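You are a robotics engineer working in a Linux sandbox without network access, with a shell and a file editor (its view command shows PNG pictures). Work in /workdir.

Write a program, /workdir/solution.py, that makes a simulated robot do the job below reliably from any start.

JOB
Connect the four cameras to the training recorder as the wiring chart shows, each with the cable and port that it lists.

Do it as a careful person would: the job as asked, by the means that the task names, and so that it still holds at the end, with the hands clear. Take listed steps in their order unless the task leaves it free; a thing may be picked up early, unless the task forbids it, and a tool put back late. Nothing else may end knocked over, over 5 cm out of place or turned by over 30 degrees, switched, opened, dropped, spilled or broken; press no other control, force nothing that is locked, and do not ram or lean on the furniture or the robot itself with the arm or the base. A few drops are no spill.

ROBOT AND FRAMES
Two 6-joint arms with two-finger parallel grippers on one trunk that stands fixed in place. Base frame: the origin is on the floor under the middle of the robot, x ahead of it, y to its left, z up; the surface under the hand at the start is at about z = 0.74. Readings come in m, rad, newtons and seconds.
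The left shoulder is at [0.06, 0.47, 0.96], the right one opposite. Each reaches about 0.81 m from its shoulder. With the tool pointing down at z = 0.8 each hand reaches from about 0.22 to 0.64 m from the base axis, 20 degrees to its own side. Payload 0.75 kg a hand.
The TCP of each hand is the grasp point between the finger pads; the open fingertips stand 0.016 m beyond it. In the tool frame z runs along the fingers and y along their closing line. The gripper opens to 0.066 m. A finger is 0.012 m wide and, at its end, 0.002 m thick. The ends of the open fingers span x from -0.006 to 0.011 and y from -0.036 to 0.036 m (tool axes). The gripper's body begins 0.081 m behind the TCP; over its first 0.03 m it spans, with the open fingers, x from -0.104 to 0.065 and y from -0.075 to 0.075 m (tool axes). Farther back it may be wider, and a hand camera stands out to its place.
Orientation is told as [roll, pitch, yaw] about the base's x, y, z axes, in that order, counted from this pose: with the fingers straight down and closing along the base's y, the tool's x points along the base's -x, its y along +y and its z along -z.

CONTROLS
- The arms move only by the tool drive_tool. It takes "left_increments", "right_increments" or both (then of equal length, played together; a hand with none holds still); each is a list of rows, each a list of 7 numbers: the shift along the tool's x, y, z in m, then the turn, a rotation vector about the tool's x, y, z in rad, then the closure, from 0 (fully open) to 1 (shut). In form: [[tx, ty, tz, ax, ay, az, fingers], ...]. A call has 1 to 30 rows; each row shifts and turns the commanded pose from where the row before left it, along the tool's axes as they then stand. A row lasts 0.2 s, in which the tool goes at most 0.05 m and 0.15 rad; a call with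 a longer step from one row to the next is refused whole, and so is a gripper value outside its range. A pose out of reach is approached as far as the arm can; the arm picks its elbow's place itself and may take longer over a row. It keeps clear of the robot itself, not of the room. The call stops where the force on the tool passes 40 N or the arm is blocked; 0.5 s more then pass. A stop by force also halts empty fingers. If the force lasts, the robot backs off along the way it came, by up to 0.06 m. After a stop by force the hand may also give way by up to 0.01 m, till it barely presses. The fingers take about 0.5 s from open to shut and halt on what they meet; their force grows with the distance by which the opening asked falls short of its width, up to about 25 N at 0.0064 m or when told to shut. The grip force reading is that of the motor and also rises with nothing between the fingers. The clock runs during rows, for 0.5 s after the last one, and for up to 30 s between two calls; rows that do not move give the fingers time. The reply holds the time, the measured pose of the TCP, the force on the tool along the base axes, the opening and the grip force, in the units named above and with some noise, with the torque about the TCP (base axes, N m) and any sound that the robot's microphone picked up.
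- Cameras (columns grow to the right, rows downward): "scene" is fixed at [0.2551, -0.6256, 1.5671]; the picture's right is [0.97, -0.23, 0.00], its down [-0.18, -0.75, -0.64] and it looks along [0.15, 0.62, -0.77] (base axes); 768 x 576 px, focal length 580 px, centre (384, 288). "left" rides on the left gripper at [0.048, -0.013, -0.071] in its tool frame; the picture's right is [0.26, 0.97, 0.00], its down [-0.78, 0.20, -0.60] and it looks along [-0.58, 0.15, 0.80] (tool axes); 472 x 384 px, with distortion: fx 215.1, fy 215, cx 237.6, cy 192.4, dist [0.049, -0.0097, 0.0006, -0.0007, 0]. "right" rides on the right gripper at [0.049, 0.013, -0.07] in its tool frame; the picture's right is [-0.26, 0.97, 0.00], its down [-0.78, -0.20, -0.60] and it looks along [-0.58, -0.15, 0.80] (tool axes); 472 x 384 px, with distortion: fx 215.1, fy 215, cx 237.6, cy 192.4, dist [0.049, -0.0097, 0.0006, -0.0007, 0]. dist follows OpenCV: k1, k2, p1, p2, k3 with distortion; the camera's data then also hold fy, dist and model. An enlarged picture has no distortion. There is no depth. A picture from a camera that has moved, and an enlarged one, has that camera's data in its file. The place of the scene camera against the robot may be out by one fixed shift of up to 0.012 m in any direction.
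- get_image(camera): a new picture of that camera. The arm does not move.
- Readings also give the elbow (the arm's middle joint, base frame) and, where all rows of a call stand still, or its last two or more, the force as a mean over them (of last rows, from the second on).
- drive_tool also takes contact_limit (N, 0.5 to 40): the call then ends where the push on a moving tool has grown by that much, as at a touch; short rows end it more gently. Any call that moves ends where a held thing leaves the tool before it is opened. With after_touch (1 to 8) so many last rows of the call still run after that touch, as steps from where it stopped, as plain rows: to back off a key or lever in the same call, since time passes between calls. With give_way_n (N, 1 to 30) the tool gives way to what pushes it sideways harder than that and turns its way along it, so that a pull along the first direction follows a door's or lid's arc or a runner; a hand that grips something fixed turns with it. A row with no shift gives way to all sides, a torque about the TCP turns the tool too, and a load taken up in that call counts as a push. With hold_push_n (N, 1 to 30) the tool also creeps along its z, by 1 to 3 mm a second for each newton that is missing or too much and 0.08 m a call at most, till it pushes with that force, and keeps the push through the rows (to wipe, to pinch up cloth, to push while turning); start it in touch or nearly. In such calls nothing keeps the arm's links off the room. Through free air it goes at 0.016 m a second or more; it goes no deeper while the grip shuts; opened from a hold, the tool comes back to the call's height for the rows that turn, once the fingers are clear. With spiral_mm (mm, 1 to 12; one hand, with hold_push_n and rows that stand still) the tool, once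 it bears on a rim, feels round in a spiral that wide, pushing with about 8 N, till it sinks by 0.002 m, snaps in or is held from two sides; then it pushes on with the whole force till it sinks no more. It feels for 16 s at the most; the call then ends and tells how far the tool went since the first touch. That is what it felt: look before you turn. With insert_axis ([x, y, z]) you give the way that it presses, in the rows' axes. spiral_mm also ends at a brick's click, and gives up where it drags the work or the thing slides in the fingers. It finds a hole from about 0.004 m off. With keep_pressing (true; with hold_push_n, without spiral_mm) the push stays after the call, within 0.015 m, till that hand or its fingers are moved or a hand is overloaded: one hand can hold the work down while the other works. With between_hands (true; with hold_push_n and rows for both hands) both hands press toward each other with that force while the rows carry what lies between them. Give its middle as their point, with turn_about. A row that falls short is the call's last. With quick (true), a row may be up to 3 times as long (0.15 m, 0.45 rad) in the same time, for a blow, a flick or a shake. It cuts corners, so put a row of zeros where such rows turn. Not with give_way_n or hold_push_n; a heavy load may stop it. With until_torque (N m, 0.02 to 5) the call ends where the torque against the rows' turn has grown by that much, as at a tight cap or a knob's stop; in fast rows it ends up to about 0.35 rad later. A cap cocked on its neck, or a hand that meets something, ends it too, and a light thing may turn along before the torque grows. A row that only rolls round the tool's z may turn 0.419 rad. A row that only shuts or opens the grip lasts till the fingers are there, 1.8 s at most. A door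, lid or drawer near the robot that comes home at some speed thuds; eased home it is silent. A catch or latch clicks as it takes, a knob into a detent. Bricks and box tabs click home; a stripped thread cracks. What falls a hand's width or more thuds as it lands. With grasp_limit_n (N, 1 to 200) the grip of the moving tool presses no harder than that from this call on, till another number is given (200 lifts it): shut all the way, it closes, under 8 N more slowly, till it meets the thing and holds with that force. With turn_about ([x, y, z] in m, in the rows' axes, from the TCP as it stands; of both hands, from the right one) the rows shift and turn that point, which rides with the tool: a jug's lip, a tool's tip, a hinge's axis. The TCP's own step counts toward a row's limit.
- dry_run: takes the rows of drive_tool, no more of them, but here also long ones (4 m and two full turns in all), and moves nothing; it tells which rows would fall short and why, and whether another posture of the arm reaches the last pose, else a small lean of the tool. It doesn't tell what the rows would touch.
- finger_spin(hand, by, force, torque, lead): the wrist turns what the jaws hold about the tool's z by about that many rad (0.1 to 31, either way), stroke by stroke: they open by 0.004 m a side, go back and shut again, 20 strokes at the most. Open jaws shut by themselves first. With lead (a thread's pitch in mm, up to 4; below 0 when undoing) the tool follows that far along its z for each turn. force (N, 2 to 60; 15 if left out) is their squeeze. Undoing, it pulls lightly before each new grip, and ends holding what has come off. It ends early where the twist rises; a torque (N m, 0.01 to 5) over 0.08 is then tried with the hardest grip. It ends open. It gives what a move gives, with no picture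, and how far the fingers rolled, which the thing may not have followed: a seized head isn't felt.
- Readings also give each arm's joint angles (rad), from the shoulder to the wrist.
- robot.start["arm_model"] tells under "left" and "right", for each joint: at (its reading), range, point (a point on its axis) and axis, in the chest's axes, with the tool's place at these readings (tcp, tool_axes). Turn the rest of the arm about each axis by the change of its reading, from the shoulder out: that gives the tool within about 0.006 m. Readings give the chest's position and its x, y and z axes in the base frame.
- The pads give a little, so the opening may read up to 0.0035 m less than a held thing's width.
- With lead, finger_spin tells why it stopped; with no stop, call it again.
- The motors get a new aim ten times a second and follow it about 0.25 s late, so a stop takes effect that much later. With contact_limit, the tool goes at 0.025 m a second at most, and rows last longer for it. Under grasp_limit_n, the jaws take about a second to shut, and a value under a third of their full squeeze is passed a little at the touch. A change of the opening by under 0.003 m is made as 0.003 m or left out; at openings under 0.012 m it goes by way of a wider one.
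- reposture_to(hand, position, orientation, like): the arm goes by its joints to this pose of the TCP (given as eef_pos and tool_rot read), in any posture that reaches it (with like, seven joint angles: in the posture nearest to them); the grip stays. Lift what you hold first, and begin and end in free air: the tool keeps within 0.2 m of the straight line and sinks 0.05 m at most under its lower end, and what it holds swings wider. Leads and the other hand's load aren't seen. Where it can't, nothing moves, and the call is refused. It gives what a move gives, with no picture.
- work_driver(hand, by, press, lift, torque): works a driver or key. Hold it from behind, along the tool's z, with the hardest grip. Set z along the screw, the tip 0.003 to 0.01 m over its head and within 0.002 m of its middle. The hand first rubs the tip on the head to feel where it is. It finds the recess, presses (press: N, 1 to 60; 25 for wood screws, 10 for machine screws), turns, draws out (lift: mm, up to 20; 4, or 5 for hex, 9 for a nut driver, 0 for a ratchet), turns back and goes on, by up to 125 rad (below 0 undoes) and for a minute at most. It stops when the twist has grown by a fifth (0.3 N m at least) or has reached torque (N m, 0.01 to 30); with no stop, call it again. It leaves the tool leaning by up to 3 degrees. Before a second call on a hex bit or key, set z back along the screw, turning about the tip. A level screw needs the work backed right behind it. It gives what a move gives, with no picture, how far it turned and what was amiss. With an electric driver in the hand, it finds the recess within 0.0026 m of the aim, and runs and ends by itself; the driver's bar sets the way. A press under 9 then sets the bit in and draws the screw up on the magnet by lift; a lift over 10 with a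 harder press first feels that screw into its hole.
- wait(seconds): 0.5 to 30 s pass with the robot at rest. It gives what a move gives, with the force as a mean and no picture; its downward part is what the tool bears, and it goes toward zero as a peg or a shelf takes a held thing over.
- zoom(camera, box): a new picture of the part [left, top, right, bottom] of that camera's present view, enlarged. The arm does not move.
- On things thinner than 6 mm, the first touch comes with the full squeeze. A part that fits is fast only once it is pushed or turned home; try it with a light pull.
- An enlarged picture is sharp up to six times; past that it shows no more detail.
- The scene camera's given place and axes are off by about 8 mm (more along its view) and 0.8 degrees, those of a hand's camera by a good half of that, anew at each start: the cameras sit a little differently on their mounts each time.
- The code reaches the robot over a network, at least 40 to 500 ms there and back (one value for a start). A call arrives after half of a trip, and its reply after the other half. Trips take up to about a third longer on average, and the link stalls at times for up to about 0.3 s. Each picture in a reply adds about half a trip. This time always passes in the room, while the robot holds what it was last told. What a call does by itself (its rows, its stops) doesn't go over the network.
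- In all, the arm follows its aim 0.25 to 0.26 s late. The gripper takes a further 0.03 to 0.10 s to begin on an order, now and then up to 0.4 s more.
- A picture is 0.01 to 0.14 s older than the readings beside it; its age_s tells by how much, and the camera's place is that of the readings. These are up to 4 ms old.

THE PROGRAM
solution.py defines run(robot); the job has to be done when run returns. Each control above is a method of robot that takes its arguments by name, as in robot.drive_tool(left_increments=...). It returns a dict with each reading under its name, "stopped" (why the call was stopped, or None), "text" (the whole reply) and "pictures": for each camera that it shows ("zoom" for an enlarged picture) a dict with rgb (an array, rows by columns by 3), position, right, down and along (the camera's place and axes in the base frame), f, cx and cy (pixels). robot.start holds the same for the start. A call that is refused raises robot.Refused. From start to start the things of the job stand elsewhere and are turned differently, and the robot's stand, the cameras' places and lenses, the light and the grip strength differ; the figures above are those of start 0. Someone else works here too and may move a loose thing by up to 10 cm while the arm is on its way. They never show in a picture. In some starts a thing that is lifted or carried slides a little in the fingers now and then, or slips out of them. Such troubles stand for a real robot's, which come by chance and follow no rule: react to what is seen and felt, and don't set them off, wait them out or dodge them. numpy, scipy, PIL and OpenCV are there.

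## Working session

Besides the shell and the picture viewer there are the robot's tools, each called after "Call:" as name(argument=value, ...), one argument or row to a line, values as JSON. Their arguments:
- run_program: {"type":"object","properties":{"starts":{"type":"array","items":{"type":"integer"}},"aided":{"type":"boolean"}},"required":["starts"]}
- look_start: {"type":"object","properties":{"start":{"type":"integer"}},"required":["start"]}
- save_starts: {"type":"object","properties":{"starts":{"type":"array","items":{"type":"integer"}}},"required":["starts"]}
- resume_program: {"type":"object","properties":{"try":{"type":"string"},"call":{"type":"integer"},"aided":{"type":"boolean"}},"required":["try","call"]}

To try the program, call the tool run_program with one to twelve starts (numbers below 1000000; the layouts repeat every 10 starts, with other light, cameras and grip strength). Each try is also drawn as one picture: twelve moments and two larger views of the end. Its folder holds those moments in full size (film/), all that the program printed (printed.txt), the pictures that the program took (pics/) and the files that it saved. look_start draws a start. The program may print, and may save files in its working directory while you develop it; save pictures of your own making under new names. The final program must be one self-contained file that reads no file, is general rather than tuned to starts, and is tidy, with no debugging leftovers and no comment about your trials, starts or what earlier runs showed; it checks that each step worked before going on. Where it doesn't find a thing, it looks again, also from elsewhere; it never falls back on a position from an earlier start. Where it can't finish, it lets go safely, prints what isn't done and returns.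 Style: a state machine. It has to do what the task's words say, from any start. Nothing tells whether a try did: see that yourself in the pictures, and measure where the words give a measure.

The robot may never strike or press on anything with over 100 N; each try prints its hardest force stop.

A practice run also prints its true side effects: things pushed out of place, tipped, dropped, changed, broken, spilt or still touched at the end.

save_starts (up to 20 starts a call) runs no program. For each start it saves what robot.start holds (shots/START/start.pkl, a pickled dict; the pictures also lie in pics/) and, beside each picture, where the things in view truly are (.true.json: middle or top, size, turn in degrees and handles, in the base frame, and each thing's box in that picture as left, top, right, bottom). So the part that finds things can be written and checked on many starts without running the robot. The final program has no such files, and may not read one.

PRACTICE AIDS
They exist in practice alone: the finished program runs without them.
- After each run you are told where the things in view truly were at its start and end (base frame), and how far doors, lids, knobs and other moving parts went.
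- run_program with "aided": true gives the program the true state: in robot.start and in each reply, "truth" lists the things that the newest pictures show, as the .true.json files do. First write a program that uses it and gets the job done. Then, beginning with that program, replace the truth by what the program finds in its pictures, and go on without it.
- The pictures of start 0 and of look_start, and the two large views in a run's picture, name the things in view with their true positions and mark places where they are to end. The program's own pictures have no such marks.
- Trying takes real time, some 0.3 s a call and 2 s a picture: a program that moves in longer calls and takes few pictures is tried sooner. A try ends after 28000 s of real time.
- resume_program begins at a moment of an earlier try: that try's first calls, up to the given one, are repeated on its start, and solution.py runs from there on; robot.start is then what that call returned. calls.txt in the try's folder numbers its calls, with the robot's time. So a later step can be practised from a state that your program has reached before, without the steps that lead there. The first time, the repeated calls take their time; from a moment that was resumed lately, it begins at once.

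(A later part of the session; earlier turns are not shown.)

View /tmp/m.png

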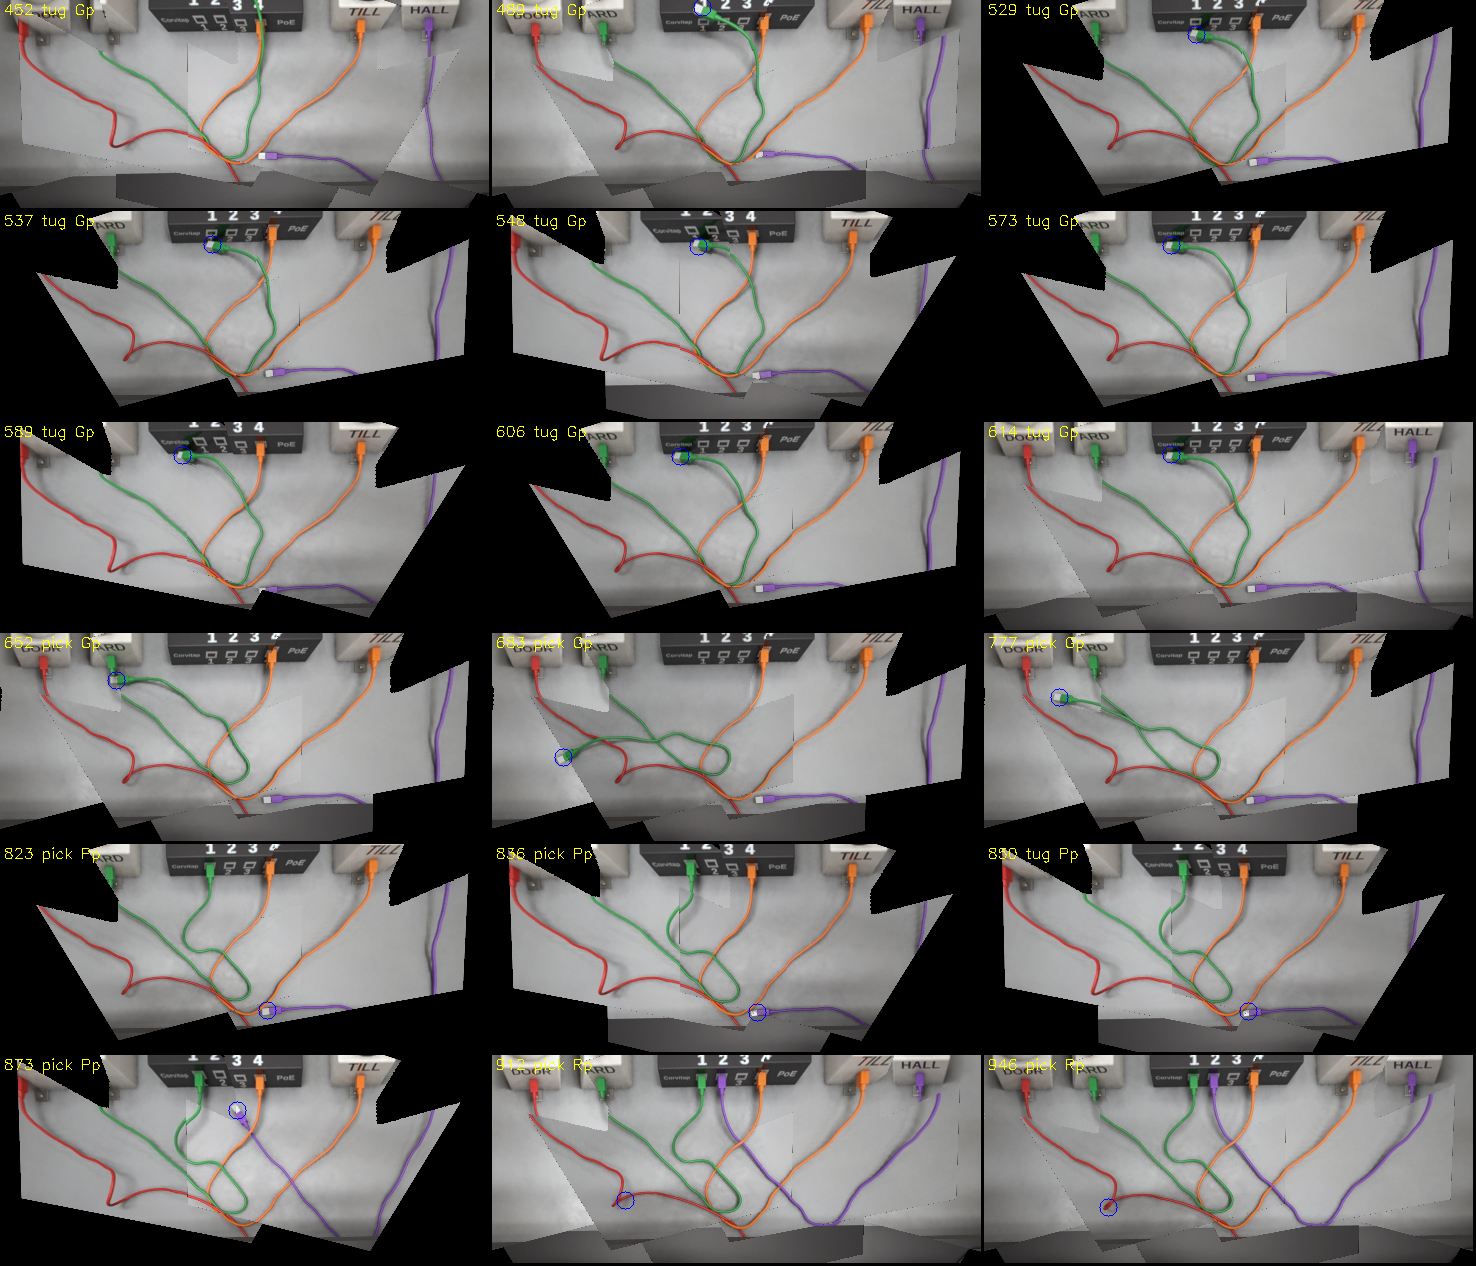

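```bash
cd /workdir; wc -l src/*.py; cat dev/build.sh; cat dev/cap.py; cat src/55_plan.py
```

```text
    97 src/10_geometry.py
   240 src/20_arm.py
   146 src/30_vision.py
   350 src/40_models.py
   235 src/50_hand.py
   343 src/55_plan.py
   696 src/60_job.py
  2107 total
#!/bin/bash
# usage: build.sh [extra-files...]   (RESUME="('022_start0',120)" in the environment to resume)
cd /workdir; cat src/[1-6]*.py dev/xcommon.py "$@" dev/logwrap.py > solution.py
[ -n "$RESUME" ] && echo "RESUME=$RESUME" >> solution.py
python3 -m py_compile solution.py
python3 dev/undef.py
TIME_CAP=2200
# ---------------------------------------------------------------- choosing what to take, and how

SEATED_DEPTH = NOSE_LENGTH
HOVER = 0.11
TAILS = (1, 3, 5, 7, 9, 12, 15, 18, 22, 26)


class Grip:
    """A way to pinch a lying plug or cable: the fingers tilted along it, skewed across it and rolled
    about it. Shutting them squares it up."""

    def __init__(self, tilt, skew=0, roll=0, best_tilt=25):
        self.tilt, self.roll, self.square = tilt, roll * DEG, skew == 0 and roll == 0
        self.R = turn(Z * skew * DEG) @ turn(X * roll * DEG) @ turn(-Y * tilt * DEG) @ FINGERS_DOWN
        self.span = BOOT_WIDTH / np.cos(skew * DEG) + 10 * MM * abs(np.tan(skew * DEG))
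        self.cost = abs(tilt - best_tilt) / 12 + (abs(skew) / 18) ** 1.3 + (abs(roll) / 20) ** 1.3
        self.tool = self.placed(self.span + 10 * MM)
        self.held = self.tool.inverse if self.square else Grip(tilt).held
        self.name = (tilt, skew, roll)  #D

    def cost_at(self, roll):
        """What the grip costs on a plug that is rolled so far, or on a cable (None).
        Fingers far askew would jam on a plug's edges, and pass over a cable."""
        if roll is None:
            return self.cost + 6 * (abs(self.roll) > 20 * DEG)
        askew = abs(wrap(4 * (roll - self.roll))) / 4
        return self.cost + (askew / (14 * DEG)) ** 1.3 + 3 * (abs(half_wrap(roll - self.roll)) > 45 * DEG) + 20 * (askew > 24 * DEG)

    def placed(self, opening, back=0.0, roll=0.0):
        """The tool, its fingertips just over the bench, in the frame that the plug would have if it were not rolled."""
        tips = np.vstack([finger_corners(side, opening, 0)[:4] for side in (1, -1)]) @ self.R.T
        height, closing = 1.2 * MM - BOOT_HEIGHT / 2 - tips[:, 2].min(), self.R[:, 1]
        middle = BOOT_MIDDLE - X * back - tips.mean(0)
        middle += closing * closing[2] * (rise_for(roll) - height - tips[:, 2].mean()) / (1 - closing[2] ** 2)
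        return Pose([middle[0], middle[1], height], self.R)

    def fitted(self, view, others, plug):
        """The opening and the place along the plug that keep the fingertips clearest of other things:
        the share of their way that is covered, the opening, and how far back from the boot's middle."""
        ways = []
        for margin, back in product((12 * MM, 9 * MM, 6 * MM), (0, 3 * MM, 6 * MM, -3 * MM * (self.tilt > 22))):
            opening = self.span + margin
            sweep = lattice(np.linspace(-6.5, 6.5, 7) * MM, np.linspace(-1, 1, 25) * (opening / 2 + 3.5 * MM), [0]) @ self.R.T
            covered = view.read(others, view.project(plug(sweep * [1, 1, 0] + BOOT_MIDDLE - [back, 0, 2 * MM]))).mean()
            ways.append((covered + 3 * abs(back) - 3 * margin, covered, opening, back))
        return min(ways)[1:]


PLUG_GRIPS = [Grip(tilt, skew, roll) for tilt, skew, roll in product(
    (25, 32, 40, 21, 17, 8, -5, -20, -35), (0, 15, -15, 30, -30, 42, -42, 54, -54), (0, 9, -9, 17, -17, 26, -26, 35, -35, 44, -44, 53, -53, 62, -62))
    if abs(tilt) + abs(roll) < 68]
CABLE_GRIPS = [Grip(*angles, 8) for angles in product((8, 25, -12, -30), (0, 25, -25), (0, 12, -12, 24, -24, 36, -36))]


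def backed(tool, distance):
    return tool @ Pose(-Z * distance)


def at_socket(socket_pose, held, depth, aside=0.0, up=0.0):
    """The tool's pose that puts the held plug's tip that deep into a socket."""
    return socket_pose @ Pose([depth - NOSE_LENGTH, aside, up]) @ held.inverse


def insertion_cost(hand, socket, held, spare=0.0):
    """How awkward it is to plug in with the plug held so; infinite where the hand cannot."""
    home, before = (at_socket(socket.pose, held, depth) for depth in (SEATED_DEPTH, -0.04))
    if not (hand.can(home, spare / 2, spare) and hand.can(before, spare, spare)):
        return np.inf
    stretch = np.linalg.norm(home(-Z * WRIST_TO_TCP) - hand.chain.shoulder)
    return (100 * max(0, stretch - 0.545) + 12 * max(0, 0.25 - hand.posture(before)[4])
            + 2 * socket.setbacks[hand.side])


def inserters(socket, hands):
    """The hands and square grips that serve for a socket, with how much worse each is than the best."""
    costs = {(hand, grip): grip.cost + insertion_cost(hand, socket, grip.held, 2 * MM)
             + sum(3 * np.isinf(insertion_cost(hand, socket, grip.held @ pitched(slip))) for slip in (-3 * DEG, 3 * DEG))
             for hand in hands for grip in PLUG_GRIPS if grip.square}
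    return {way: cost - min(costs.values()) for way, cost in costs.items() if cost < np.inf}


def can_take(hand, plug, grip, spare=4 * MM):
    return ((plug @ grip.tool)(GRIPPER_BODY)[:, 2].min() > TABLE_Z + 8 * MM
            and all(hand.can(backed(plug @ grip.tool, distance), 3 * MM + spare, spare) for distance in (0, 0.04, HOVER)))


def other_things(view, cable, plug):
    """Where the picture shows cables, other than the plug (or the stretch of cable) at that pose."""
    own = grow(view.mask(*(plug(solid) for solid in (BOOT, CONE, NOSE, STUB))), 1 + 0.7 * MM * view.scale(plug.t))
    return np.float32(view.coloured & ~(own & grow(cable.pixels(view), 2)))


class Sighting:
    """A cable's loose end, with the trail behind it and how doubtful it is: the pose of its plug or, where that
    is hidden, of the last that shows of the cable. mate is the cable's other plug, if that shows too,
    and leash how far the end may go from a seated one."""

    def __init__(self, cable, pose, trail, doubt, hidden=False):
        self.cable, self.pose, self.trail, self.doubt = cable, pose, trail, doubt
        self.hidden, self.mate, self.leash = hidden, None, 0.45


def on_bench(view, point):
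    """Where on the bench a point above it seems to lie."""
    return view.hit(view.project(point), Z * LYING_Z, Z)


def vivid(view, chosen, least=VIVID):
    """Those of the chosen pixels that are of a strong colour, less the thin fringes where two colours meet."""
    return cv2.morphologyEx(np.uint8(chosen & (view.saturation > least) & ~view.fingers), cv2.MORPH_OPEN, np.ones((3, 3)))


def bench_points(view, chosen):
    """The points on the bench behind those of the chosen pixels that are vivid."""
    return view.hit(np.argwhere(vivid(view, chosen)[::3, ::3])[:, ::-1] * 3, Z * LYING_Z, Z)


def loose_plugs(views, cable, devices, expected=None):
    """The cable's loose plugs that the last of the pictures shows; seated ones and mirror images are left out."""
    view, sightings = views[-1], []
    plugs = find_plugs(view, cable)
    if expected:
        plugs.append(best_heading(view, plug_evidence(view, cable), expected(BOOT_MIDDLE),
                                  expected.heading + np.arange(-12, 13, 4) * DEG, 0.015))
    seated = [on_bench(view, seat(way * BOOT_MIDDLE)) for seat in cable.seats for way in (1, -1)]
    for score, pose in plugs:
        middle = pose(BOOT_MIDDLE)
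        apart = 0.008 + 0.035 * np.linalg.norm(middle - view.camera.t)
        if clearance(devices, middle[None]) < 0 or any(np.linalg.norm(middle - seat) < apart for seat in seated):
            continue
        fit = fit_plug(view, cable, pose, 3 * MM, 0)
        if fit.share > 0.4:
            trail = max((trace_cable(seen, plug_evidence(seen, cable), pose, 28) for seen in views), key=len)
            doubt = 8 * max(0, 0.85 - score) + 10 * max(0, 0.8 - fit.share)
            sightings.append(Sighting(cable, pose, trail, doubt))
    sightings.sort(key=lambda sighting: sighting.doubt)
    sightings = [sighting for k, sighting in enumerate(sightings) if all(
        np.linalg.norm(sighting.pose(BOOT_MIDDLE) - other.pose(BOOT_MIDDLE)) > 12 * MM for other in sightings[:k])]
    sightings = sightings[:len(cable.open_sockets)]
    if len(sightings) == 2:
        sightings[0].mate, sightings[1].mate = sightings[1].pose, sightings[0].pose
    return sightings


def cable_trails(view, cable):
    """Trails along all that shows of a cable, in both directions."""
    evidence, points = plug_evidence(view, cable), bench_points(view, cable.pixels(view))
    trails = [trace_cable(view, evidence, level(point, heading * DEG) @ Pose(-CONE_END), 65)
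              for point in points[::len(points) // 10 + 1] for heading in range(0, 360, 60)]
    return sorted((trail for trail in trails if len(trail) > 8), key=len, reverse=True)


def course(points):
    """Poses a centimetre apart along a row of points, facing the way to the first."""
    lengths = np.r_[0, np.cumsum(np.linalg.norm(np.diff(points, axis=0), axis=1))]
    points = np.transpose([np.interp(np.arange(0, lengths[-1], 0.01), lengths, axis) for axis in points.T])
    ahead = -gaussian_filter1d(points, 1.2, axis=0, order=1, mode='nearest')
    return [level(point, np.arctan2(way[1], way[0])) for point, way in zip(points, ahead)]


def hidden_ends(views, cable):
    """The places where the cable ends or passes out of sight, first the one farthest along it from its seated plug.
    Short gaps, where it runs under something, are bridged."""
    points = np.vstack([bench_points(view, cable.pixels(view)) for view in views])
    points = np.unique(np.round(points[np.linalg.norm(points[:, :2], axis=1) < 0.8] / (5 * MM)), axis=0) * 5 * MM
    if len(points) < 20:
        return []
    tree, ends = cKDTree(points), []
    links = minimum_spanning_tree(tree.sparse_distance_matrix(tree, 0.06)).maximum(tree.sparse_distance_matrix(tree, 0.013))
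    seats = [on_bench(view, seat(CONE_END)) for seat in cable.seats for view in views]
    known = list(tree.query(seats or [np.median(points, 0)])[1])
    from_seat = dijkstra(links, False, known, min_only=True) if seats else np.ones(len(points))
    for doubt in (3, 9 if seats else 3):
        lengths, before, _ = dijkstra(links, False, known, True, min_only=True)
        path = [np.nan_to_num(lengths, posinf=0).argmax()]
        while before[path[-1]] >= 0 and from_seat[path[-1]] > 0.1:
            path.append(before[path[-1]])
        known += path
        if lengths[path[0]] - lengths[path[-1]] > 0.05:
            end, *back = course(points[path])
            ends.append(Sighting(cable, end, back[2:], doubt, hidden=True))
            ends[-1].leash = min(ends[-1].leash, from_seat[path[0]] - 0.03)
    return ends


def lane_of(views, cable, middle):
    """How far ahead the cable lies near the middle of the bench."""
    points = np.vstack([middle] + [bench_points(view, cable.pixels(view)) for view in views])
    return np.median(points[np.abs(points[:, 1]) < 0.27, 0])


def first_crossing(view, cables):
    """The upper and the lower cable of the crossing nearest the middle of the bench, where the plugs lie, or Nones.
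    The upper one cuts the lower one's picture in pieces."""
    crossings = [(np.inf, None, None)]
    for upper, lower in permutations(cables, 2):
        count, labels = cv2.connectedComponents(vivid(view, lower.pixels(view)))
        pieces, above = [np.argwhere(labels == k) for k in range(1, count)], grow(upper.pixels(view), 2)
        for one, other in combinations([piece for piece in pieces if len(piece) > 40], 2):
            gaps, nearest = cKDTree(one).query(other)
            row, column = (other[gaps.argmin()] + one[nearest[gaps.argmin()]]) // 2
            point = view.hit([column, row], Z * LYING_Z, Z)
            if gaps.min() < 0.055 * view.scale(point) and above[row, column]:
                dbg('over', upper.name, lower.name, np.round(point[:2], 3), round(gaps.min()))  #D
                crossings.append((abs(point[1]), upper, lower))
    return min(crossings, key=lambda crossing: crossing[0])[1:]


def standing_plug(view, socket):
    """The pose of the cable's plug if the picture shows it standing in the socket, all the way or not; else None."""
    if not view.inside(view.project(socket.pose(BOOT))).all():
        return None
    own = socket.cable.pixels(view)
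    others = view.fingers | grow(view.coloured & ~own, 1)
    fit = max((fit_edges(view, plug_model(socket.cable, others, False), socket.pose @ Pose(-X * gap * MM),
                         [5 * MM, 2 * MM, 0.7 * MM, 0.02, 0.02, 0.04], (10, 7, 5, 3, 2, 2)) for gap in (0, 5, 10)),
              key=lambda fit: fit.count)
    boot = view.mask(fit.pose(BOOT)) & ~others
    dbg('shows', socket.name, round(own[boot].mean(), 2), boot.sum(), fit.count, round(fit.share, 2), np.round(socket.pose.inverse(fit.pose.t) / MM, 1))  #D
    return fit.pose if fit.share > 0.6 and boot.sum() > 500 and own[boot].mean() > 0.7 else None


def leaning_point(view, cable):
    """Where the cable shows against the face of the stand, or None."""
    pixels = np.argwhere(vivid(view, cable.pixels(view), 1.2 * VIVID))[:, ::-1]
    points = view.hit(pixels[view.ray(pixels)[:, 0] < 0], STAND_FOOT, X)
    points = points[(np.abs(points - STAND_FOOT - Z * 0.033) < [1, 0.45, 0.034]).all(1)]
    dbg('lean', cable.name, len(points), np.round(points.max(0), 3) if len(points) else '')  #D
    return np.median(points, 0) if len(points) > 15 else None


def leg_pinches(view, cable, hand, apex):
    """The ways to pinch a leg of the cable's loop a little before its apex, as (cost, spot, grip)."""
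    spots = [pose @ Pose(-BOOT_MIDDLE) for trail in cable_trails(view, cable)[:4] for pose in trail[2:-2]
             if np.linalg.norm(pose.t - apex) < 0.17]
    grips = sorted((grip for grip in CABLE_GRIPS if not grip.roll), key=lambda grip: grip.cost)
    return [(grip.cost + 30 * grip.fitted(view, other_things(view, cable, spot), spot)[0] + 3 * abs(spot.R[1, 0])
             + 50 * abs(spot(BOOT_MIDDLE)[0] - STAND_X - 0.075)
             + sum(2 * (np.linalg.norm(place - spot.t) < 0.04) for place, _ in cable.tried), spot, grip)
            for spot in spots for grip in islice((grip for grip in grips if can_take(hand, spot, grip)), 1)]


class Pick:
    """A plan to take a plug for a socket: by its boot, or by its cable so many centimetres behind it (tail).
    final is the grip with which the same hand plugs it in; without one the plug is only moved to a better place."""

    def __init__(self, sighting, socket, hand, grip, spot, tail, cost, final=None):
        self.socket, self.hand, self.grip, self.spot, self.tail, self.final = socket, hand, grip, spot, tail, final
        self.sighting, self.regrips_left = sighting, 2
        self.plug, self.cable, self.trail = sighting.pose, sighting.cable, [] if tail else sighting.trail
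        self.origin, self.hover = self.plug.t, backed(spot @ grip.tool, HOVER)
        self.doubt = sighting.doubt + sum(1.5 + 4 * (way in (tail, None)) for place, way in self.cable.tried
                                          if np.linalg.norm(place - self.origin) < 0.03)
        self.cost = cost + self.doubt + (tail and 4 + tail / 4) + (0 if final else 3 + 2 * len(self.cable.laid))
        self.cost += sum(socket.setbacks.values()) + 12 * np.linalg.norm(socket.pose.t - self.origin)
        self.cost += 0 if socket.begun else 170 - 120 * self.origin[0] if socket.framed else 45 + 15 * self.cable.turn
        other, = (s for s in self.cable.sockets if s is not socket)
        if sighting.mate and other.pose:
            mate_on_left = self.plug.inverse(sighting.mate.t)[1] > 0
            self.cost += 8 * (mate_on_left != (other.pose.t[1] > socket.pose.t[1]))


def plan_picks(sighting, hands, views):
    """All ways to go on with a loose end toward its cable's next socket."""
    spots = {tail: sighting.trail[tail] @ Pose(-BOOT_MIDDLE) for tail in TAILS if tail < len(sighting.trail) - 1}
    socket = sighting.cable.open_sockets[0]
    ways, picks = inserters(socket, hands), []
    for tail, spot in (spots if sighting.hidden else {0: sighting.pose, **spots}).items():
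        view = max(views, key=lambda view: view.scale(spot.t) * (view.read(view.fingers, view.project(spot(BOOT)), 1).max() < 1))
        others, roll = other_things(view, sighting.cable, spot), None if tail else sighting.cable.roll
        grips = sorted(CABLE_GRIPS if tail else PLUG_GRIPS, key=lambda grip: grip.cost_at(roll))[:250]
        for hand in hands if ways else ():
            for grip in islice((grip for grip in grips if can_take(hand, spot, grip)), 1 if tail else 14):
                cost = grip.cost_at(roll) + 30 * grip.fitted(view, others, spot)[0]
                cost += sighting.hidden * 80 * max(0, spot.t[0] - socket.pose.t[0] + 0.1)
                picks.append(Pick(sighting, socket, hand, grip, spot, tail, cost))
                finals = {square: more - square.cost if square.tilt == grip.tilt else more + 2
                          for (inserter, square), more in ways.items() if inserter is hand}
                if finals and not tail and abs(half_wrap(roll - grip.roll)) < 45 * DEG:
                    final = min(finals, key=finals.get)
                    picks.append(Pick(sighting, socket, hand, grip, spot, tail, cost + finals[final], final))
    return picks


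def next_takers(pick, hands):
    """The hands that serve well for the pick's socket, with the grips in which they would take the plug.
    A twisted cable rolls its plug back the same way wherever that is laid."""
    return [(hand, min((grip for grip in PLUG_GRIPS if grip.tilt == square.tilt), key=lambda grip: grip.cost_at(pick.cable.roll)))
            for (hand, square), cost in inserters(pick.socket, hands).items() if cost < 1.2]


def room_around(pick, views):
    """A function that tells how far other cables, and the seated end of its own, stay from the plug at some place."""
    points = [np.zeros(3)] + [bench_points(view, ~pick.cable.pixels(view)) for view in views]
    for view, seat in product(views, pick.cable.seats):
        own = bench_points(view, pick.cable.pixels(view))
        points.append(own[np.linalg.norm(own - seat.t, axis=1) < 0.12])
    others, plug = cKDTree(np.vstack(points)), lattice([-0.025, -0.01, 0.01], [0], [0])
    return lambda place: others.query(place(plug))[0].min()


def overreach(pick, place):
    """The cost of taking what is held so far from its cable's seated end that it might pull on that."""
    back = pick.tail * 0.01
    return sum(100 * max(0, np.linalg.norm(place(-X * back) - seat.t) - max(pick.sighting.leash - back, np.linalg.norm(pick.spot.t - seat.t)))
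               for seat in pick.cable.seats)


def resting_places(pick, views):
    """Places to leave the plug at, each with its cost: best clear, on the way to its socket, and with the cable
    drawn out straight behind it. Turning the plug the wrong way round would curl the cable up, and a cable that
    crosses another slips off that best along its lane."""
    def cost(place):
        pull, shift = place(-X * 0.05) - anchor, np.linalg.norm(place.t - pick.plug.t)
        curl = abs(place.heading - chord - wrap(np.arctan2(pull[1], pull[0]) - chord)) / (40 * DEG)
        return (10 * abs(shift - 0.05) + 6 * np.linalg.norm(place.t - pick.socket.pose.t)
                + (30 + 60 * abs(pick.cable.roll)) * max(0, 0.12 - np.linalg.norm(pull)) + 120 * max(0, 0.04 - room(place)) + curl * min(curl, 3)
                + (40 * abs(place.t[0] - pick.cable.lane) if pick.cable.lane and not pick.cable.seats else 0)
                + overreach(pick, place) + sum(40 * max(0, 0.08 - np.linalg.norm(place.t - earlier)) for earlier in pick.cable.laid))

    trail = [pick.plug @ Pose(CONE_END)] + pick.trail[1:14]
    anchor, room = trail[-1](-X * 0.01 * (14 - len(trail))), room_around(pick, views)
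    way = np.unwrap([pose.heading for pose in trail])[-1]
    chord = way + wrap(np.arctan2(*(pick.plug.t - anchor)[1::-1]) - way)
    places = [level([x, y, LYING_Z], heading * DEG) for x, y, heading in lattice(
        np.arange(0.27, 0.46, 0.02), np.arange(-0.36, 0.37, 0.02), np.arange(-120, 121, 15))]
    return [(cost(place), place) for place in places]


def nearby_places(pick, views):
    """Places to press the plug on the bench at, each with its cost: best just clear, and near where it lay."""
    room, shifts = room_around(pick, views), np.arange(-0.15, 0.151, 0.015)
    places = [(20 * np.hypot(x, y) + abs(angle) / 40, level(np.r_[pick.plug.t[:2] + [x, y], LYING_Z], pick.plug.heading + angle * DEG))
              for x, y, angle in lattice(shifts, shifts, np.arange(-90, 91, 15))]
    return [(cost + 400 * max(0, 0.018 - room(place)), place) for cost, place in places]


def can_leave(hand, held, place, takers):
    """Whether the hand can set the plug down there, and one of the takers, if any are named, can have it."""
    tool = place @ held.inverse
    return (clearance(hand.obstacles, place(np.array([NOSE_TIP, CONE_END]) + Z * 0.025)) > 0.03
            and all(hand.can(tool.shifted(Z * z), 0.012, 4 * MM) for z in (0, 0.06))
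            and (not takers or any(can_take(taker, place, grip, 0.012) for taker, grip in takers)))
```

```bash
cd /workdir; sed -n 1,420p src/60_job.py
```

```text
# ---------------------------------------------------------------- the job

CABLE_COUNT = 4
MOST_PICKS, MOST_TUCKS = 110, 8
MOST_GAP = 3 * MM
CARRY_Z = TABLE_Z + 0.085
LIGHT_PINCH = 3
LOOKOUTS = ((0.49, 0.3), (0.49, 0.04), (0.49, -0.3), (0.49, -0.1), (0.52, 0.2), (0.53, 0.37),
            (0.52, -0.2), (0.53, -0.37), (0.55, 0.01))
WAGGING = (0.02, 0.045, 0, -0.045, -0.02, 0.02, 0.045, 0, -0.045, 0)


class Job:
    """The state machine: each state is a method that returns the next one, or None at the end."""

    def __init__(self, robot):
        readings = dict(robot.start)
        self.hands = [Hand(robot, side, readings) for side in ('left', 'right')]
        self.hand = self.hands[0]
        self.cables, self.sockets, self.sights, self.views = [], [], [], []
        self.lookouts = list(LOOKOUTS)
        self.pick = self.seen = self.held = self.target = None
        self.picks_left, self.tucks_left, self.tries_left = MOST_PICKS, MOST_TUCKS, 0
        self.face_depth, self.leaning = 0.0, None

    def run(self):
        state = self.calibrate
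        while state:
            checkpoint(self, state)  #D
            state = state()

    # ------------------------------------------------------------ helpers

    def park(self, hand):
        return hand.go(tool_pose([0.27, 0.4 * hand.sign, 1.08]))

    def use(self, hand):
        if hand is not self.hand:
            self.park(self.hand)
        self.hand = hand
        return hand

    def plan(self, sightings):
        return [pick for sighting in sightings for pick in plan_picks(sighting, self.hands, self.views)]

    @property
    def devices(self):
        return [box for socket in self.sockets if socket.pose for box in socket.boxes]

    @property
    def bench_middle(self):
        """The middle of the free bench before the devices."""
        return np.array([np.mean([socket.pose.t[0] for socket in self.sockets if socket.pose]) - 0.17, 0, TABLE_Z])

    def note_sockets(self, view, seen, shift, angle):
        """Add what a picture shows of the sockets, to within so much (m, rad), to what is known."""
        for socket, pose in seen.items():
            socket.pose = socket.pose or pose
            self.sights.append(Sight(self.hand, view, socket, pose, shift, angle))
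        if seen:
            reconcile(self.hands, self.sights)
        self.note_obstacles()

    def note_obstacles(self):
        for hand in self.hands:
            hand.obstacles = [STAND] + self.devices

    @property
    def tip(self):
        """The held plug's tip in the socket's frame: depth, aside and up, in mm."""
        return (self.target.inverse @ self.hand.pose @ self.held)(NOSE_TIP) / MM

    @property
    def depth(self):
        """How far the tip is past the face as that was felt, in mm."""
        return self.tip[0] - self.face_depth

    @property
    def snapped(self):
        """Whether the plug has been heard to go home."""
        return 'snap' in self.hand.heard or 'click' in self.hand.heard

    def aimed(self, depth, aside, up):
        """The tool's pose that puts the tip there."""
        return at_socket(self.target, self.held, depth * MM, aside * MM, up * MM)

    def push(self, poses, inward, upward=0.0):
        """Follow the poses with the tip pushing (N); False if the arm was stopped."""
        return self.hand.follow(poses, self.target.R @ [inward, 0, upward], self.held(NOSE_TIP), 0) is not None

    def shove(self, way, limit, done):
        """Wag the plug inward (way 1) or outward (-1) until done(), with more force, up to limit(), where it stalls."""
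        force = 5
        for _ in range(20):
            if done() or force > limit():
                break
            depth, aside, up = self.tip
            self.push([self.aimed(depth + way * 0.45 * (k + 1), aside, up) @ Pose(R=turn(Z * wag * 0.6))
                       for k, wag in enumerate(WAGGING[:5] + (0,))], way * force)
            dbg('shove', way * force, np.round(self.tip, 1), np.round(self.target.step_to(self.hand.pose @ self.held)[3:] / DEG, 1), self.hand.readings[self.hand.side + '_ft_force'])  #D
            force += 1 if way * (self.tip[0] - depth) > 1.6 else 4
        self.hand.relax()
        return done()

    def well_held(self):
        """Whether the fingers hold the boot squarely by its sides, so that it can be plugged in."""
        offset = self.pick.grip.held.step_to(self.held)
        return (abs(self.hand.width - BOOT_WIDTH + MM) < 1.3 * MM and abs(offset[3]) < 5 * DEG and offset[2] > -4 * MM
                and self.pick.grip.tilt == self.pick.final.tilt and insertion_cost(self.hand, self.pick.socket, self.held) < np.inf)

    def fit_held(self, view, least_share, wide=False):
        """Measure how the plug sits between the fingers; True if it shows there."""
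        model = plug_model(self.pick.cable, view.near_finger)
        starts = [np.zeros(6)]
        if wide:
            starts += [np.r_[x * MM, 0, z * MM, 0, pitch, 0] for x, z, pitch in lattice([-5, 0, 5], [0, -4], [-0.25, 0, 0.25, 0.5])]
            starts += [np.r_[0, 0, 0, roll, 0, 0] for roll in (-0.75, -0.4, 0.4, 0.75, 1.57)]
            starts += [self.held.step_to(self.pick.grip.tool.inverse)]
        fit = max((fit_edges(view, model, view.tool @ self.held.nudged(start), [3 * MM] * 3 + [0.08, 0.15, 0.08],
                             (14, 10, 7, 5, 3, 2, 2)) for start in starts), key=lambda fit: fit.count)
        dbg('held', fit.count, round(fit.share, 2), fmt(self.pick.grip.held.inverse @ view.tool.inverse @ fit.pose), 'w', self.hand.width)  #D
        shot(view, 'held', fit.pose)  #D
        if fit.share < 0.7 and not wide:
            return self.fit_held(view, least_share, True)
        if fit.share < least_share or fit.count < 40:
            return False
        self.held = view.tool.inverse @ fit.pose
        return True

    def measure_loose(self, rough, zoom, shift, span):
        """Measure the picked cable's plug near a rough pose, and note its roll. Gives the picture, the pose that
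        the plug would have if it lay flat at its height, and its pitch; None if it does not show."""
        cable = self.pick.cable
        view = self.hand.look(rough(BOOT_MIDDLE), zoom)
        fit = fit_plug(view, cable, rough, shift, span, self.seen)
        dbg('lying' if zoom < 3 else 'high', fit.count, round(fit.share, 2), fmt(fit.pose))  #D
        shot(view, 'lying' if zoom < 3 else 'high', fit.pose)  #D
        if fit.share < 0.35:
            return None
        self.seen, cable.roll = fit.pose, roll_of(fit.pose)
        flat = level(fit.pose(BOOT_MIDDLE) - Z * rise_for(cable.roll), fit.pose.heading) @ Pose(-BOOT_MIDDLE)
        return view, flat, np.clip(-fit.pose.R[2, 0], -0.3, 0.3)

    def fit_lying(self, shift, span):
        """Measure the plug just below the fingers anew; the picture, or None if it does not show."""
        pick, measured = self.pick, self.measure_loose(self.pick.plug, 2.8, shift, span)
        if measured is None:
            return None
        view, flat, pitch = measured
        pick.sighting.pose = flat
        pick.plug = flat @ pitched(pitch) if can_take(self.hand, flat @ pitched(pitch), pick.grip, 0) else flat
        return view

    def look_down(self, hand, point):
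        """A picture of the bench around a point, from high above it; None if the hand does not get there."""
        lean = np.arctan2(max(0.08 - point[1] * hand.sign, -0.02), 0.4)
        self.use(hand).open_to(FULL_OPENING, 0)
        if not hand.go(hand.vantage(point - Y * hand.sign * 0.05, 0.42, 10 * DEG, 0, lean + 7 * DEG)):
            return None
        return hand.look(point + X * 0.03, 2.0)

    def pinch_cable(self, cable, spot, grip):
        """Come down on a stretch of cable in steps, finding it anew, and pinch it.
        Gives its pose and the tool's, or None if the fingers do not hold it."""
        hand = self.hand
        spot, over, down = (spot @ Pose(BOOT_MIDDLE), *(Pose(-BOOT_MIDDLE) @ grip.placed(opening) for opening in (0.02, 4 * MM)))
        for height, reach in ((0.05, 0.015), (0.018, 0.007)):
            hand.open_to(0.02 if height < 0.03 else FULL_OPENING, 0)
            if not hand.go((spot @ over).shifted(Z * height)):
                return None
            view = hand.look(spot.t, 2.4)
            spot = find_cable(view, cable, spot, reach)
            shot(view, 'tug', *[spot @ Pose(-BOOT_MIDDLE)] if spot else [])  #D
            if spot is None:
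                return None
        tool = spot @ over
        hand.place(tool.shifted(Z * 0.011), 1.5 * MM, 2)
        hand.place(tool.shifted(-Z * 2 * MM), 2 * MM, 2)
        if grip.roll:
            tool = spot @ down
            hand.follow([tool.shifted(-Z * 2 * MM)], -Z * 3, rest=0)
        hand.pinch()
        dbg('tug width', hand.width, hand.readings[hand.side + '_grip_force'], np.round(hand.pose.step_to(tool) * 1e3, 1))  #D
        return (spot, tool) if 1.5 * MM < hand.width < 9 * MM else None

    def open_gently(self):
        """Open the fingers in small steps, so that they push no other cable aside, and raise them."""
        if self.hand.width < 0.022:
            self.hand.open_to(0.018)
            self.hand.open_to(0.024)
        self.hand.glide(self.hand.pose.shifted(Z * 0.02))

    def leave(self):
        """Let go and take the fingers out from among the cables."""
        self.open_gently()
        self.hand.glide(backed(self.hand.pose, 0.03), 0.02)

    def set_down(self, places, takers):
        """Bring the plug down at the best of the places, if possible rolled back toward lying flat, and where it suits
        one of the takers, each a hand with a grip. Gives the place, and whether it got there."""
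        hand = self.hand
        roll = 0 if self.pick.tail else self.pick.grip.held.step_to(self.held)[3]
        best = np.clip(roll, -35 * DEG, 35 * DEG) * (abs(roll) < 60 * DEG)
        ways = sorted(((cost + 3 * abs(mended - best) + 9 * (not wanted), place, mended, wanted) for cost, place in places
                       for mended in {best, 0} for wanted in (takers, [])), key=lambda way: way[0])
        place, mended = next(((place, mended) for _, place, mended, wanted in ways
                              if can_leave(hand, self.held @ rolled(mended - roll), place, wanted)), (self.pick.plug, 0))
        say('lay down', 'back' if place is self.pick.plug else '', fmt(place), 'mend', round(mended / DEG))  #D
        tool = (place @ (self.held @ rolled(mended - roll)).inverse).shifted(Z * (MM + 8 * MM * abs(mended)))
        return place, hand.go(tool.shifted(Z * 0.02), CARRY_Z - 0.02) and hand.glide(tool, 6 * MM)

    # ------------------------------------------------------------ getting to know the place

    def calibrate(self):
        self.park(self.hands[1])
        for hand in self.hands:
            self.use(hand).open_to(FULL_OPENING)
            for x, y, z in ((0.33, 0.12, 0.93), (0.3, 0.25, 0.88), (0.33, 0.04, 0.88), (0.3, 0.4, 0.9)):
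                if hand.go(tool_pose([x, y * hand.sign, z], 0, -12 * DEG)) and hand.calibrate():
                    break
            dbg('calibrated', hand.side, fmt(hand.offset), hand.white)  #D
        return self.read_chart

    def read_chart(self):
        """Both hands look at the chart; its level bars also tell how each is twisted."""
        rows = []
        for hand in self.hands[::-1]:
            self.use(hand)
            for y, z in ((0, 0.995), (0, 0.95), (0, 1.05), (0.1, 1.0), (-0.1, 1.0), (0, 0.9), (0, 1.12)):
                if not hand.go(hand.vantage(np.array([0.7, y, z]), 0.48, 88 * DEG)):
                    continue
                seen, slants = chart_rows(hand.look(np.array([0.7, y, z - 0.04]), 1.5))
                rows += [row for row in seen if all(abs(wrap(row[1] - known[1])) > 10 * DEG for known in rows)]
                dbg('chart', hand.side, np.array([row[1] for row in seen]) / DEG, np.array(slants) / DEG)  #D
                if len(slants) > 1:
                    tool, J = hand.chain.forward(hand.joints)
                    hand.bias[5] -= np.median(slants) * (J[3:, 5] @ tool.R[:, 2])
                    if len(rows) >= CABLE_COUNT:
                        break
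        self.cables = [Cable(row, [other[1] for other in rows]) for row in rows]
        self.sockets = [socket for cable in self.cables for socket in cable.sockets]
        return self.find_devices if len(rows) > 1 else self.finish

    def find_devices(self):
        """Look along the bench until every socket has shown."""
        while self.lookouts and not all(socket.pose for socket in self.sockets):
            point = np.array([*self.lookouts.pop(0), SOCKET_Z + 0.01])
            hand = self.use(self.hands[int(point[1] < 0)])
            if not hand.go(hand.vantage(point, 0.34, 57 * DEG)):
                continue
            for aside in (Y * 0.08, -Y * 0.08):
                view = hand.look(point + aside, 2.4)
                faces = [Pose(point + aside + X * depth) for depth in (-0.05, 0, 0.05)]
                seen = identify_sockets(view, self.sockets, faces, (0.16, 0.05))
                dbg('far', point[1], [socket.name for socket in seen])  #D
                self.note_sockets(view, seen, 12 * MM, 4 * DEG)
        return self.measure_sockets

    def measure_sockets(self):
        """Each hand looks closely, from two sides, at the cameras' sockets and the recorder's ports on its side."""
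        wanted = [socket for socket in self.sockets if socket.pose and not socket.measured]
        for hand in self.hands[::-1]:
            looked = set()
            for socket in sorted(wanted, key=lambda s: -s.pose.t[1] * hand.sign):
                for wish in (20, -20) if socket.pose.t[1] * hand.sign > -0.1 else ():
                    for pose in islice(hand.close_vantages(socket.pose.t, wish * hand.sign), 0, 9, 3):
                        if (socket, wish) in looked or not self.use(hand).go(pose):
                            continue
                        view = hand.look(socket.pose(Z * (-0.008 if socket.framed else 0.012)), 2.3)
                        seen = identify_sockets(view, self.sockets, [socket.pose], (0.06, 0.035))
                        dbg('near', hand.side, [(s.name, fmt(p)) for s, p in seen.items()])  #D
                        self.note_sockets(view, seen, 0.7 * MM, 0.6 * DEG)
                        for other in seen:
                            other.measured = True
                            looked.add((other, wish))
        dbg('sockets', [(s.name, fmt(s.pose)) for s in self.sockets if s.pose])  #D
        for socket in self.sockets:
            socket.pose = socket.pose if socket.measured else None
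        self.sights = [sight for sight in self.sights if sight.socket.measured]
        if self.lookouts and not all(socket.measured for socket in self.sockets):
            return self.find_devices
        return self.sort_out if any(socket.measured for socket in self.sockets) else self.finish

    def sort_out(self):
        """Set the cables' turns. The near ones come first, as the others might sweep them over the bench's front edge;
        but one that runs under another waits for it, since its plug would be carried round that and hook on it."""
        self.note_obstacles()
        views = list(filter(None, (self.look_down(hand, self.bench_middle + Y * 0.34 * hand.sign) for hand in self.hands[::-1])))
        for view in views: shot(view, 'sort')  #D
        lanes = {cable: lane_of(views, cable, self.bench_middle) for cable in self.cables}
        order = sorted(self.cables, key=lanes.get)
        for view in views:
            upper, lower = first_crossing(view, self.cables)
            if upper and lanes[upper] > lanes[lower]:
                order = [cable for cable in order if cable not in (upper, lower)]
                order[1:1], upper.lane = (upper, lower), lanes[lower]
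        for place, cable in enumerate(order):
            cable.turn = place
        say('order', [(cable.name, round(lanes[cable], 3), cable.lane) for cable in order])  #D
        return self.survey

    # ------------------------------------------------------------ fetching a plug

    def survey(self):
        """Look over the bench and choose the next plug. The cameras come first, so that no loose end is dragged
        under the recorder's leads."""
        cables = [cable for cable in self.cables if cable.open_sockets]
        if self.hand.readings['time_s'] > globals().get('TIME_CAP', 1400): return self.finish  #D
        if not cables or self.picks_left <= 0:
            return self.check_stand
        self.picks_left -= 1
        self.note_obstacles()
        due = [cable.open_sockets[0] for cable in cables]
        due = [socket for socket in due if socket.begun] or [socket for socket in due if not socket.framed] or due
        self.views, picks, own = [], [], self.hand.sign
        for x, y in ((0, 0.11), (0, -0.11), (-0.1, 0), (0.08, 0), (0, 0.34), (-0.1, 0.25), (0, 0.55),
                     (0, -0.34), (-0.1, -0.25), (0, -0.55)):
            point = self.bench_middle + [x, y * own, 0]
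            view = self.look_down(self.hands[int(point[1] < 0)] if abs(y) > 0.2 else self.hand, point)
            if view is None:
                continue
            self.views.append(view)
            sightings = [plug for cable in cables for plug in loose_plugs(self.views, cable, self.devices)]
            dbg('survey', self.hand.side, x, y * own, [(s.cable.name, round(s.doubt, 1), *np.round(s.pose.t[:2], 3), round(s.pose.heading / DEG)) for s in sightings])  #D
            shot(self.views[-1], 'survey', *[s.pose for s in sightings])  #D
            picks += self.plan(sightings)
            if len(self.views) > 1 and any(pick.socket in due and pick.doubt < 4 for pick in picks):
                break
        else:
            picks += self.plan([end for socket in due for end in hidden_ends(self.views, socket.cable)])
            dbg('hidden', sorted({(p.cable.name, *np.round(p.origin[:2], 2)) for p in picks}))  #D
        if not picks:
            self.picks_left -= 10
            return self.inspect
        self.pick = min(picks, key=lambda pick: pick.cost)
        self.tries_left = 3
        return self.tug if self.pick.tail else self.approach

    def approach(self):
        """Hover over the plug, and find it in the closer view."""
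        pick, hand = self.pick, self.use(self.pick.hand)
        say('pick', pick.socket.name, hand.side, pick.grip.name, f'direct{pick.final.tilt}' if pick.final else f'relay{pick.tail}', np.round(pick.plug.t[:2], 3), round(pick.plug.heading / DEG), round(pick.cost, 1))  #D
        hand.open_to(FULL_OPENING, 0)
        if not hand.go(pick.hover):
            return self.let_go
        view = hand.look(pick.plug(BOOT_MIDDLE), 1.7)
        self.views.append(view)
        sightings = sorted(loose_plugs(self.views, pick.cable, self.devices, pick.plug),
                           key=lambda sighting: np.linalg.norm(sighting.pose.t - pick.plug.t))[:1]
        shot(view, 'hover', *[s.pose for s in sightings])  #D
        dbg('hover', [round(s.doubt, 1) for s in sightings])  #D
        if not sightings:
            pick.tail = None
            return self.let_go
        pick.sighting, measured = sightings[0], self.measure_loose(sightings[0].pose, 4, 5 * MM, 4)
        if measured:
            pick.sighting.pose = measured[1]
        return self.choose

    def choose(self):
        """Choose the hand and the grip by what has just been seen of the plug."""
        pick, hand, picks = self.pick, self.hand, self.plan([self.pick.sighting])
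        if not picks:
            pick.tail = None
            return self.let_go
        self.pick = min(picks, key=lambda other: other.cost + (7.5 - 2 * self.tries_left) * (other.hand is not hand))
        self.pick.regrips_left, self.tries_left = pick.regrips_left, self.tries_left - 1
        shift, angle = pick.hover.distance(self.pick.hover)
        if self.pick.tail:
            return self.tug
        if self.pick.hand is not hand or ((angle > 0.7 or shift > 0.08) and self.tries_left > 0):
            return self.approach if self.tries_left >= 0 else self.let_go
        return self.grasp

    def tug(self):
        """Pinch the cable behind a plug that cannot be taken itself, and draw the plug out along it.
        The pinch is so light that a cable that is fast somewhere slides through it."""
        pick, hand = self.pick, self.use(self.pick.hand)
        say('tug', pick.socket.name, hand.side, pick.tail, pick.grip.name, np.round(pick.plug.t[:2], 3), fmt(pick.spot), round(pick.cost, 1))  #D
        pinched = self.pinch_cable(pick.cable, pick.spot, pick.grip)
        if pinched is None:
            return self.let_go
        spot, tool = pinched
        pick.socket.begun = True
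        self.held = tool.inverse @ spot @ Pose(X * pick.tail * 0.01 - CONE_END)
        hand.glide(tool.shifted(Z * 6 * MM))
        pick.cable.roll = np.clip(pick.cable.roll, -60 * DEG, 60 * DEG)
        hand.pinch(LIGHT_PINCH)
        way = [tool.shifted(Z * 0.008 - spot.R[:, 0] * back) for back in np.arange(0, 0.081, 0.01)]
        hand.move(list(takewhile(hand.can, way)) or way[:1])
        pick.plug = level((hand.pose @ self.held).t, spot.heading)
        return self.lay_down

    def grasp(self):
        """Come down on the plug in steps, measuring it anew, and pinch it."""
        pick, hand, grip = self.pick, self.hand, self.pick.grip
        dbg('grasp', pick.socket.name, grip.name, fmt(pick.plug))  #D
        if not hand.go(backed(pick.plug @ grip.tool, 0.045)):
            return self.let_go
        planned, view = grip.cost_at(pick.cable.roll), self.fit_lying(0.015, 12)
        if view is None:
            return self.let_go
        if self.tries_left >= 0 and grip.cost_at(pick.cable.roll) > planned + 3:
            hand.glide(backed(hand.pose, 0.04))
            return self.choose
        covered, opening, back = grip.fitted(view, other_things(view, pick.cable, pick.plug), pick.plug)
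        tool = grip.placed(opening, back, pick.cable.roll)
        dbg('opening', opening, back, covered)  #D
        hand.open_to(opening, 0)
        if not hand.glide((pick.plug @ tool).shifted(Z * 0.014)) or self.fit_lying(5 * MM, 4) is None:
            return self.let_go
        hand.place((pick.plug @ tool).shifted(Z * 0.011), 1.5 * MM, 2)
        hand.place(pick.plug @ tool, 1.5 * MM, 2)
        dbg('down', np.round(hand.pose.step_to(pick.plug @ tool) * 1e3, 1))  #D
        if hand.pose.distance(pick.plug @ tool)[0] > 4 * MM:
            hand.glide((pick.plug @ tool).shifted(Z * 7 * MM))
            hand.open_to(grip.span + 3 * MM)
            hand.glide(pick.plug @ tool, 3 * MM)
```

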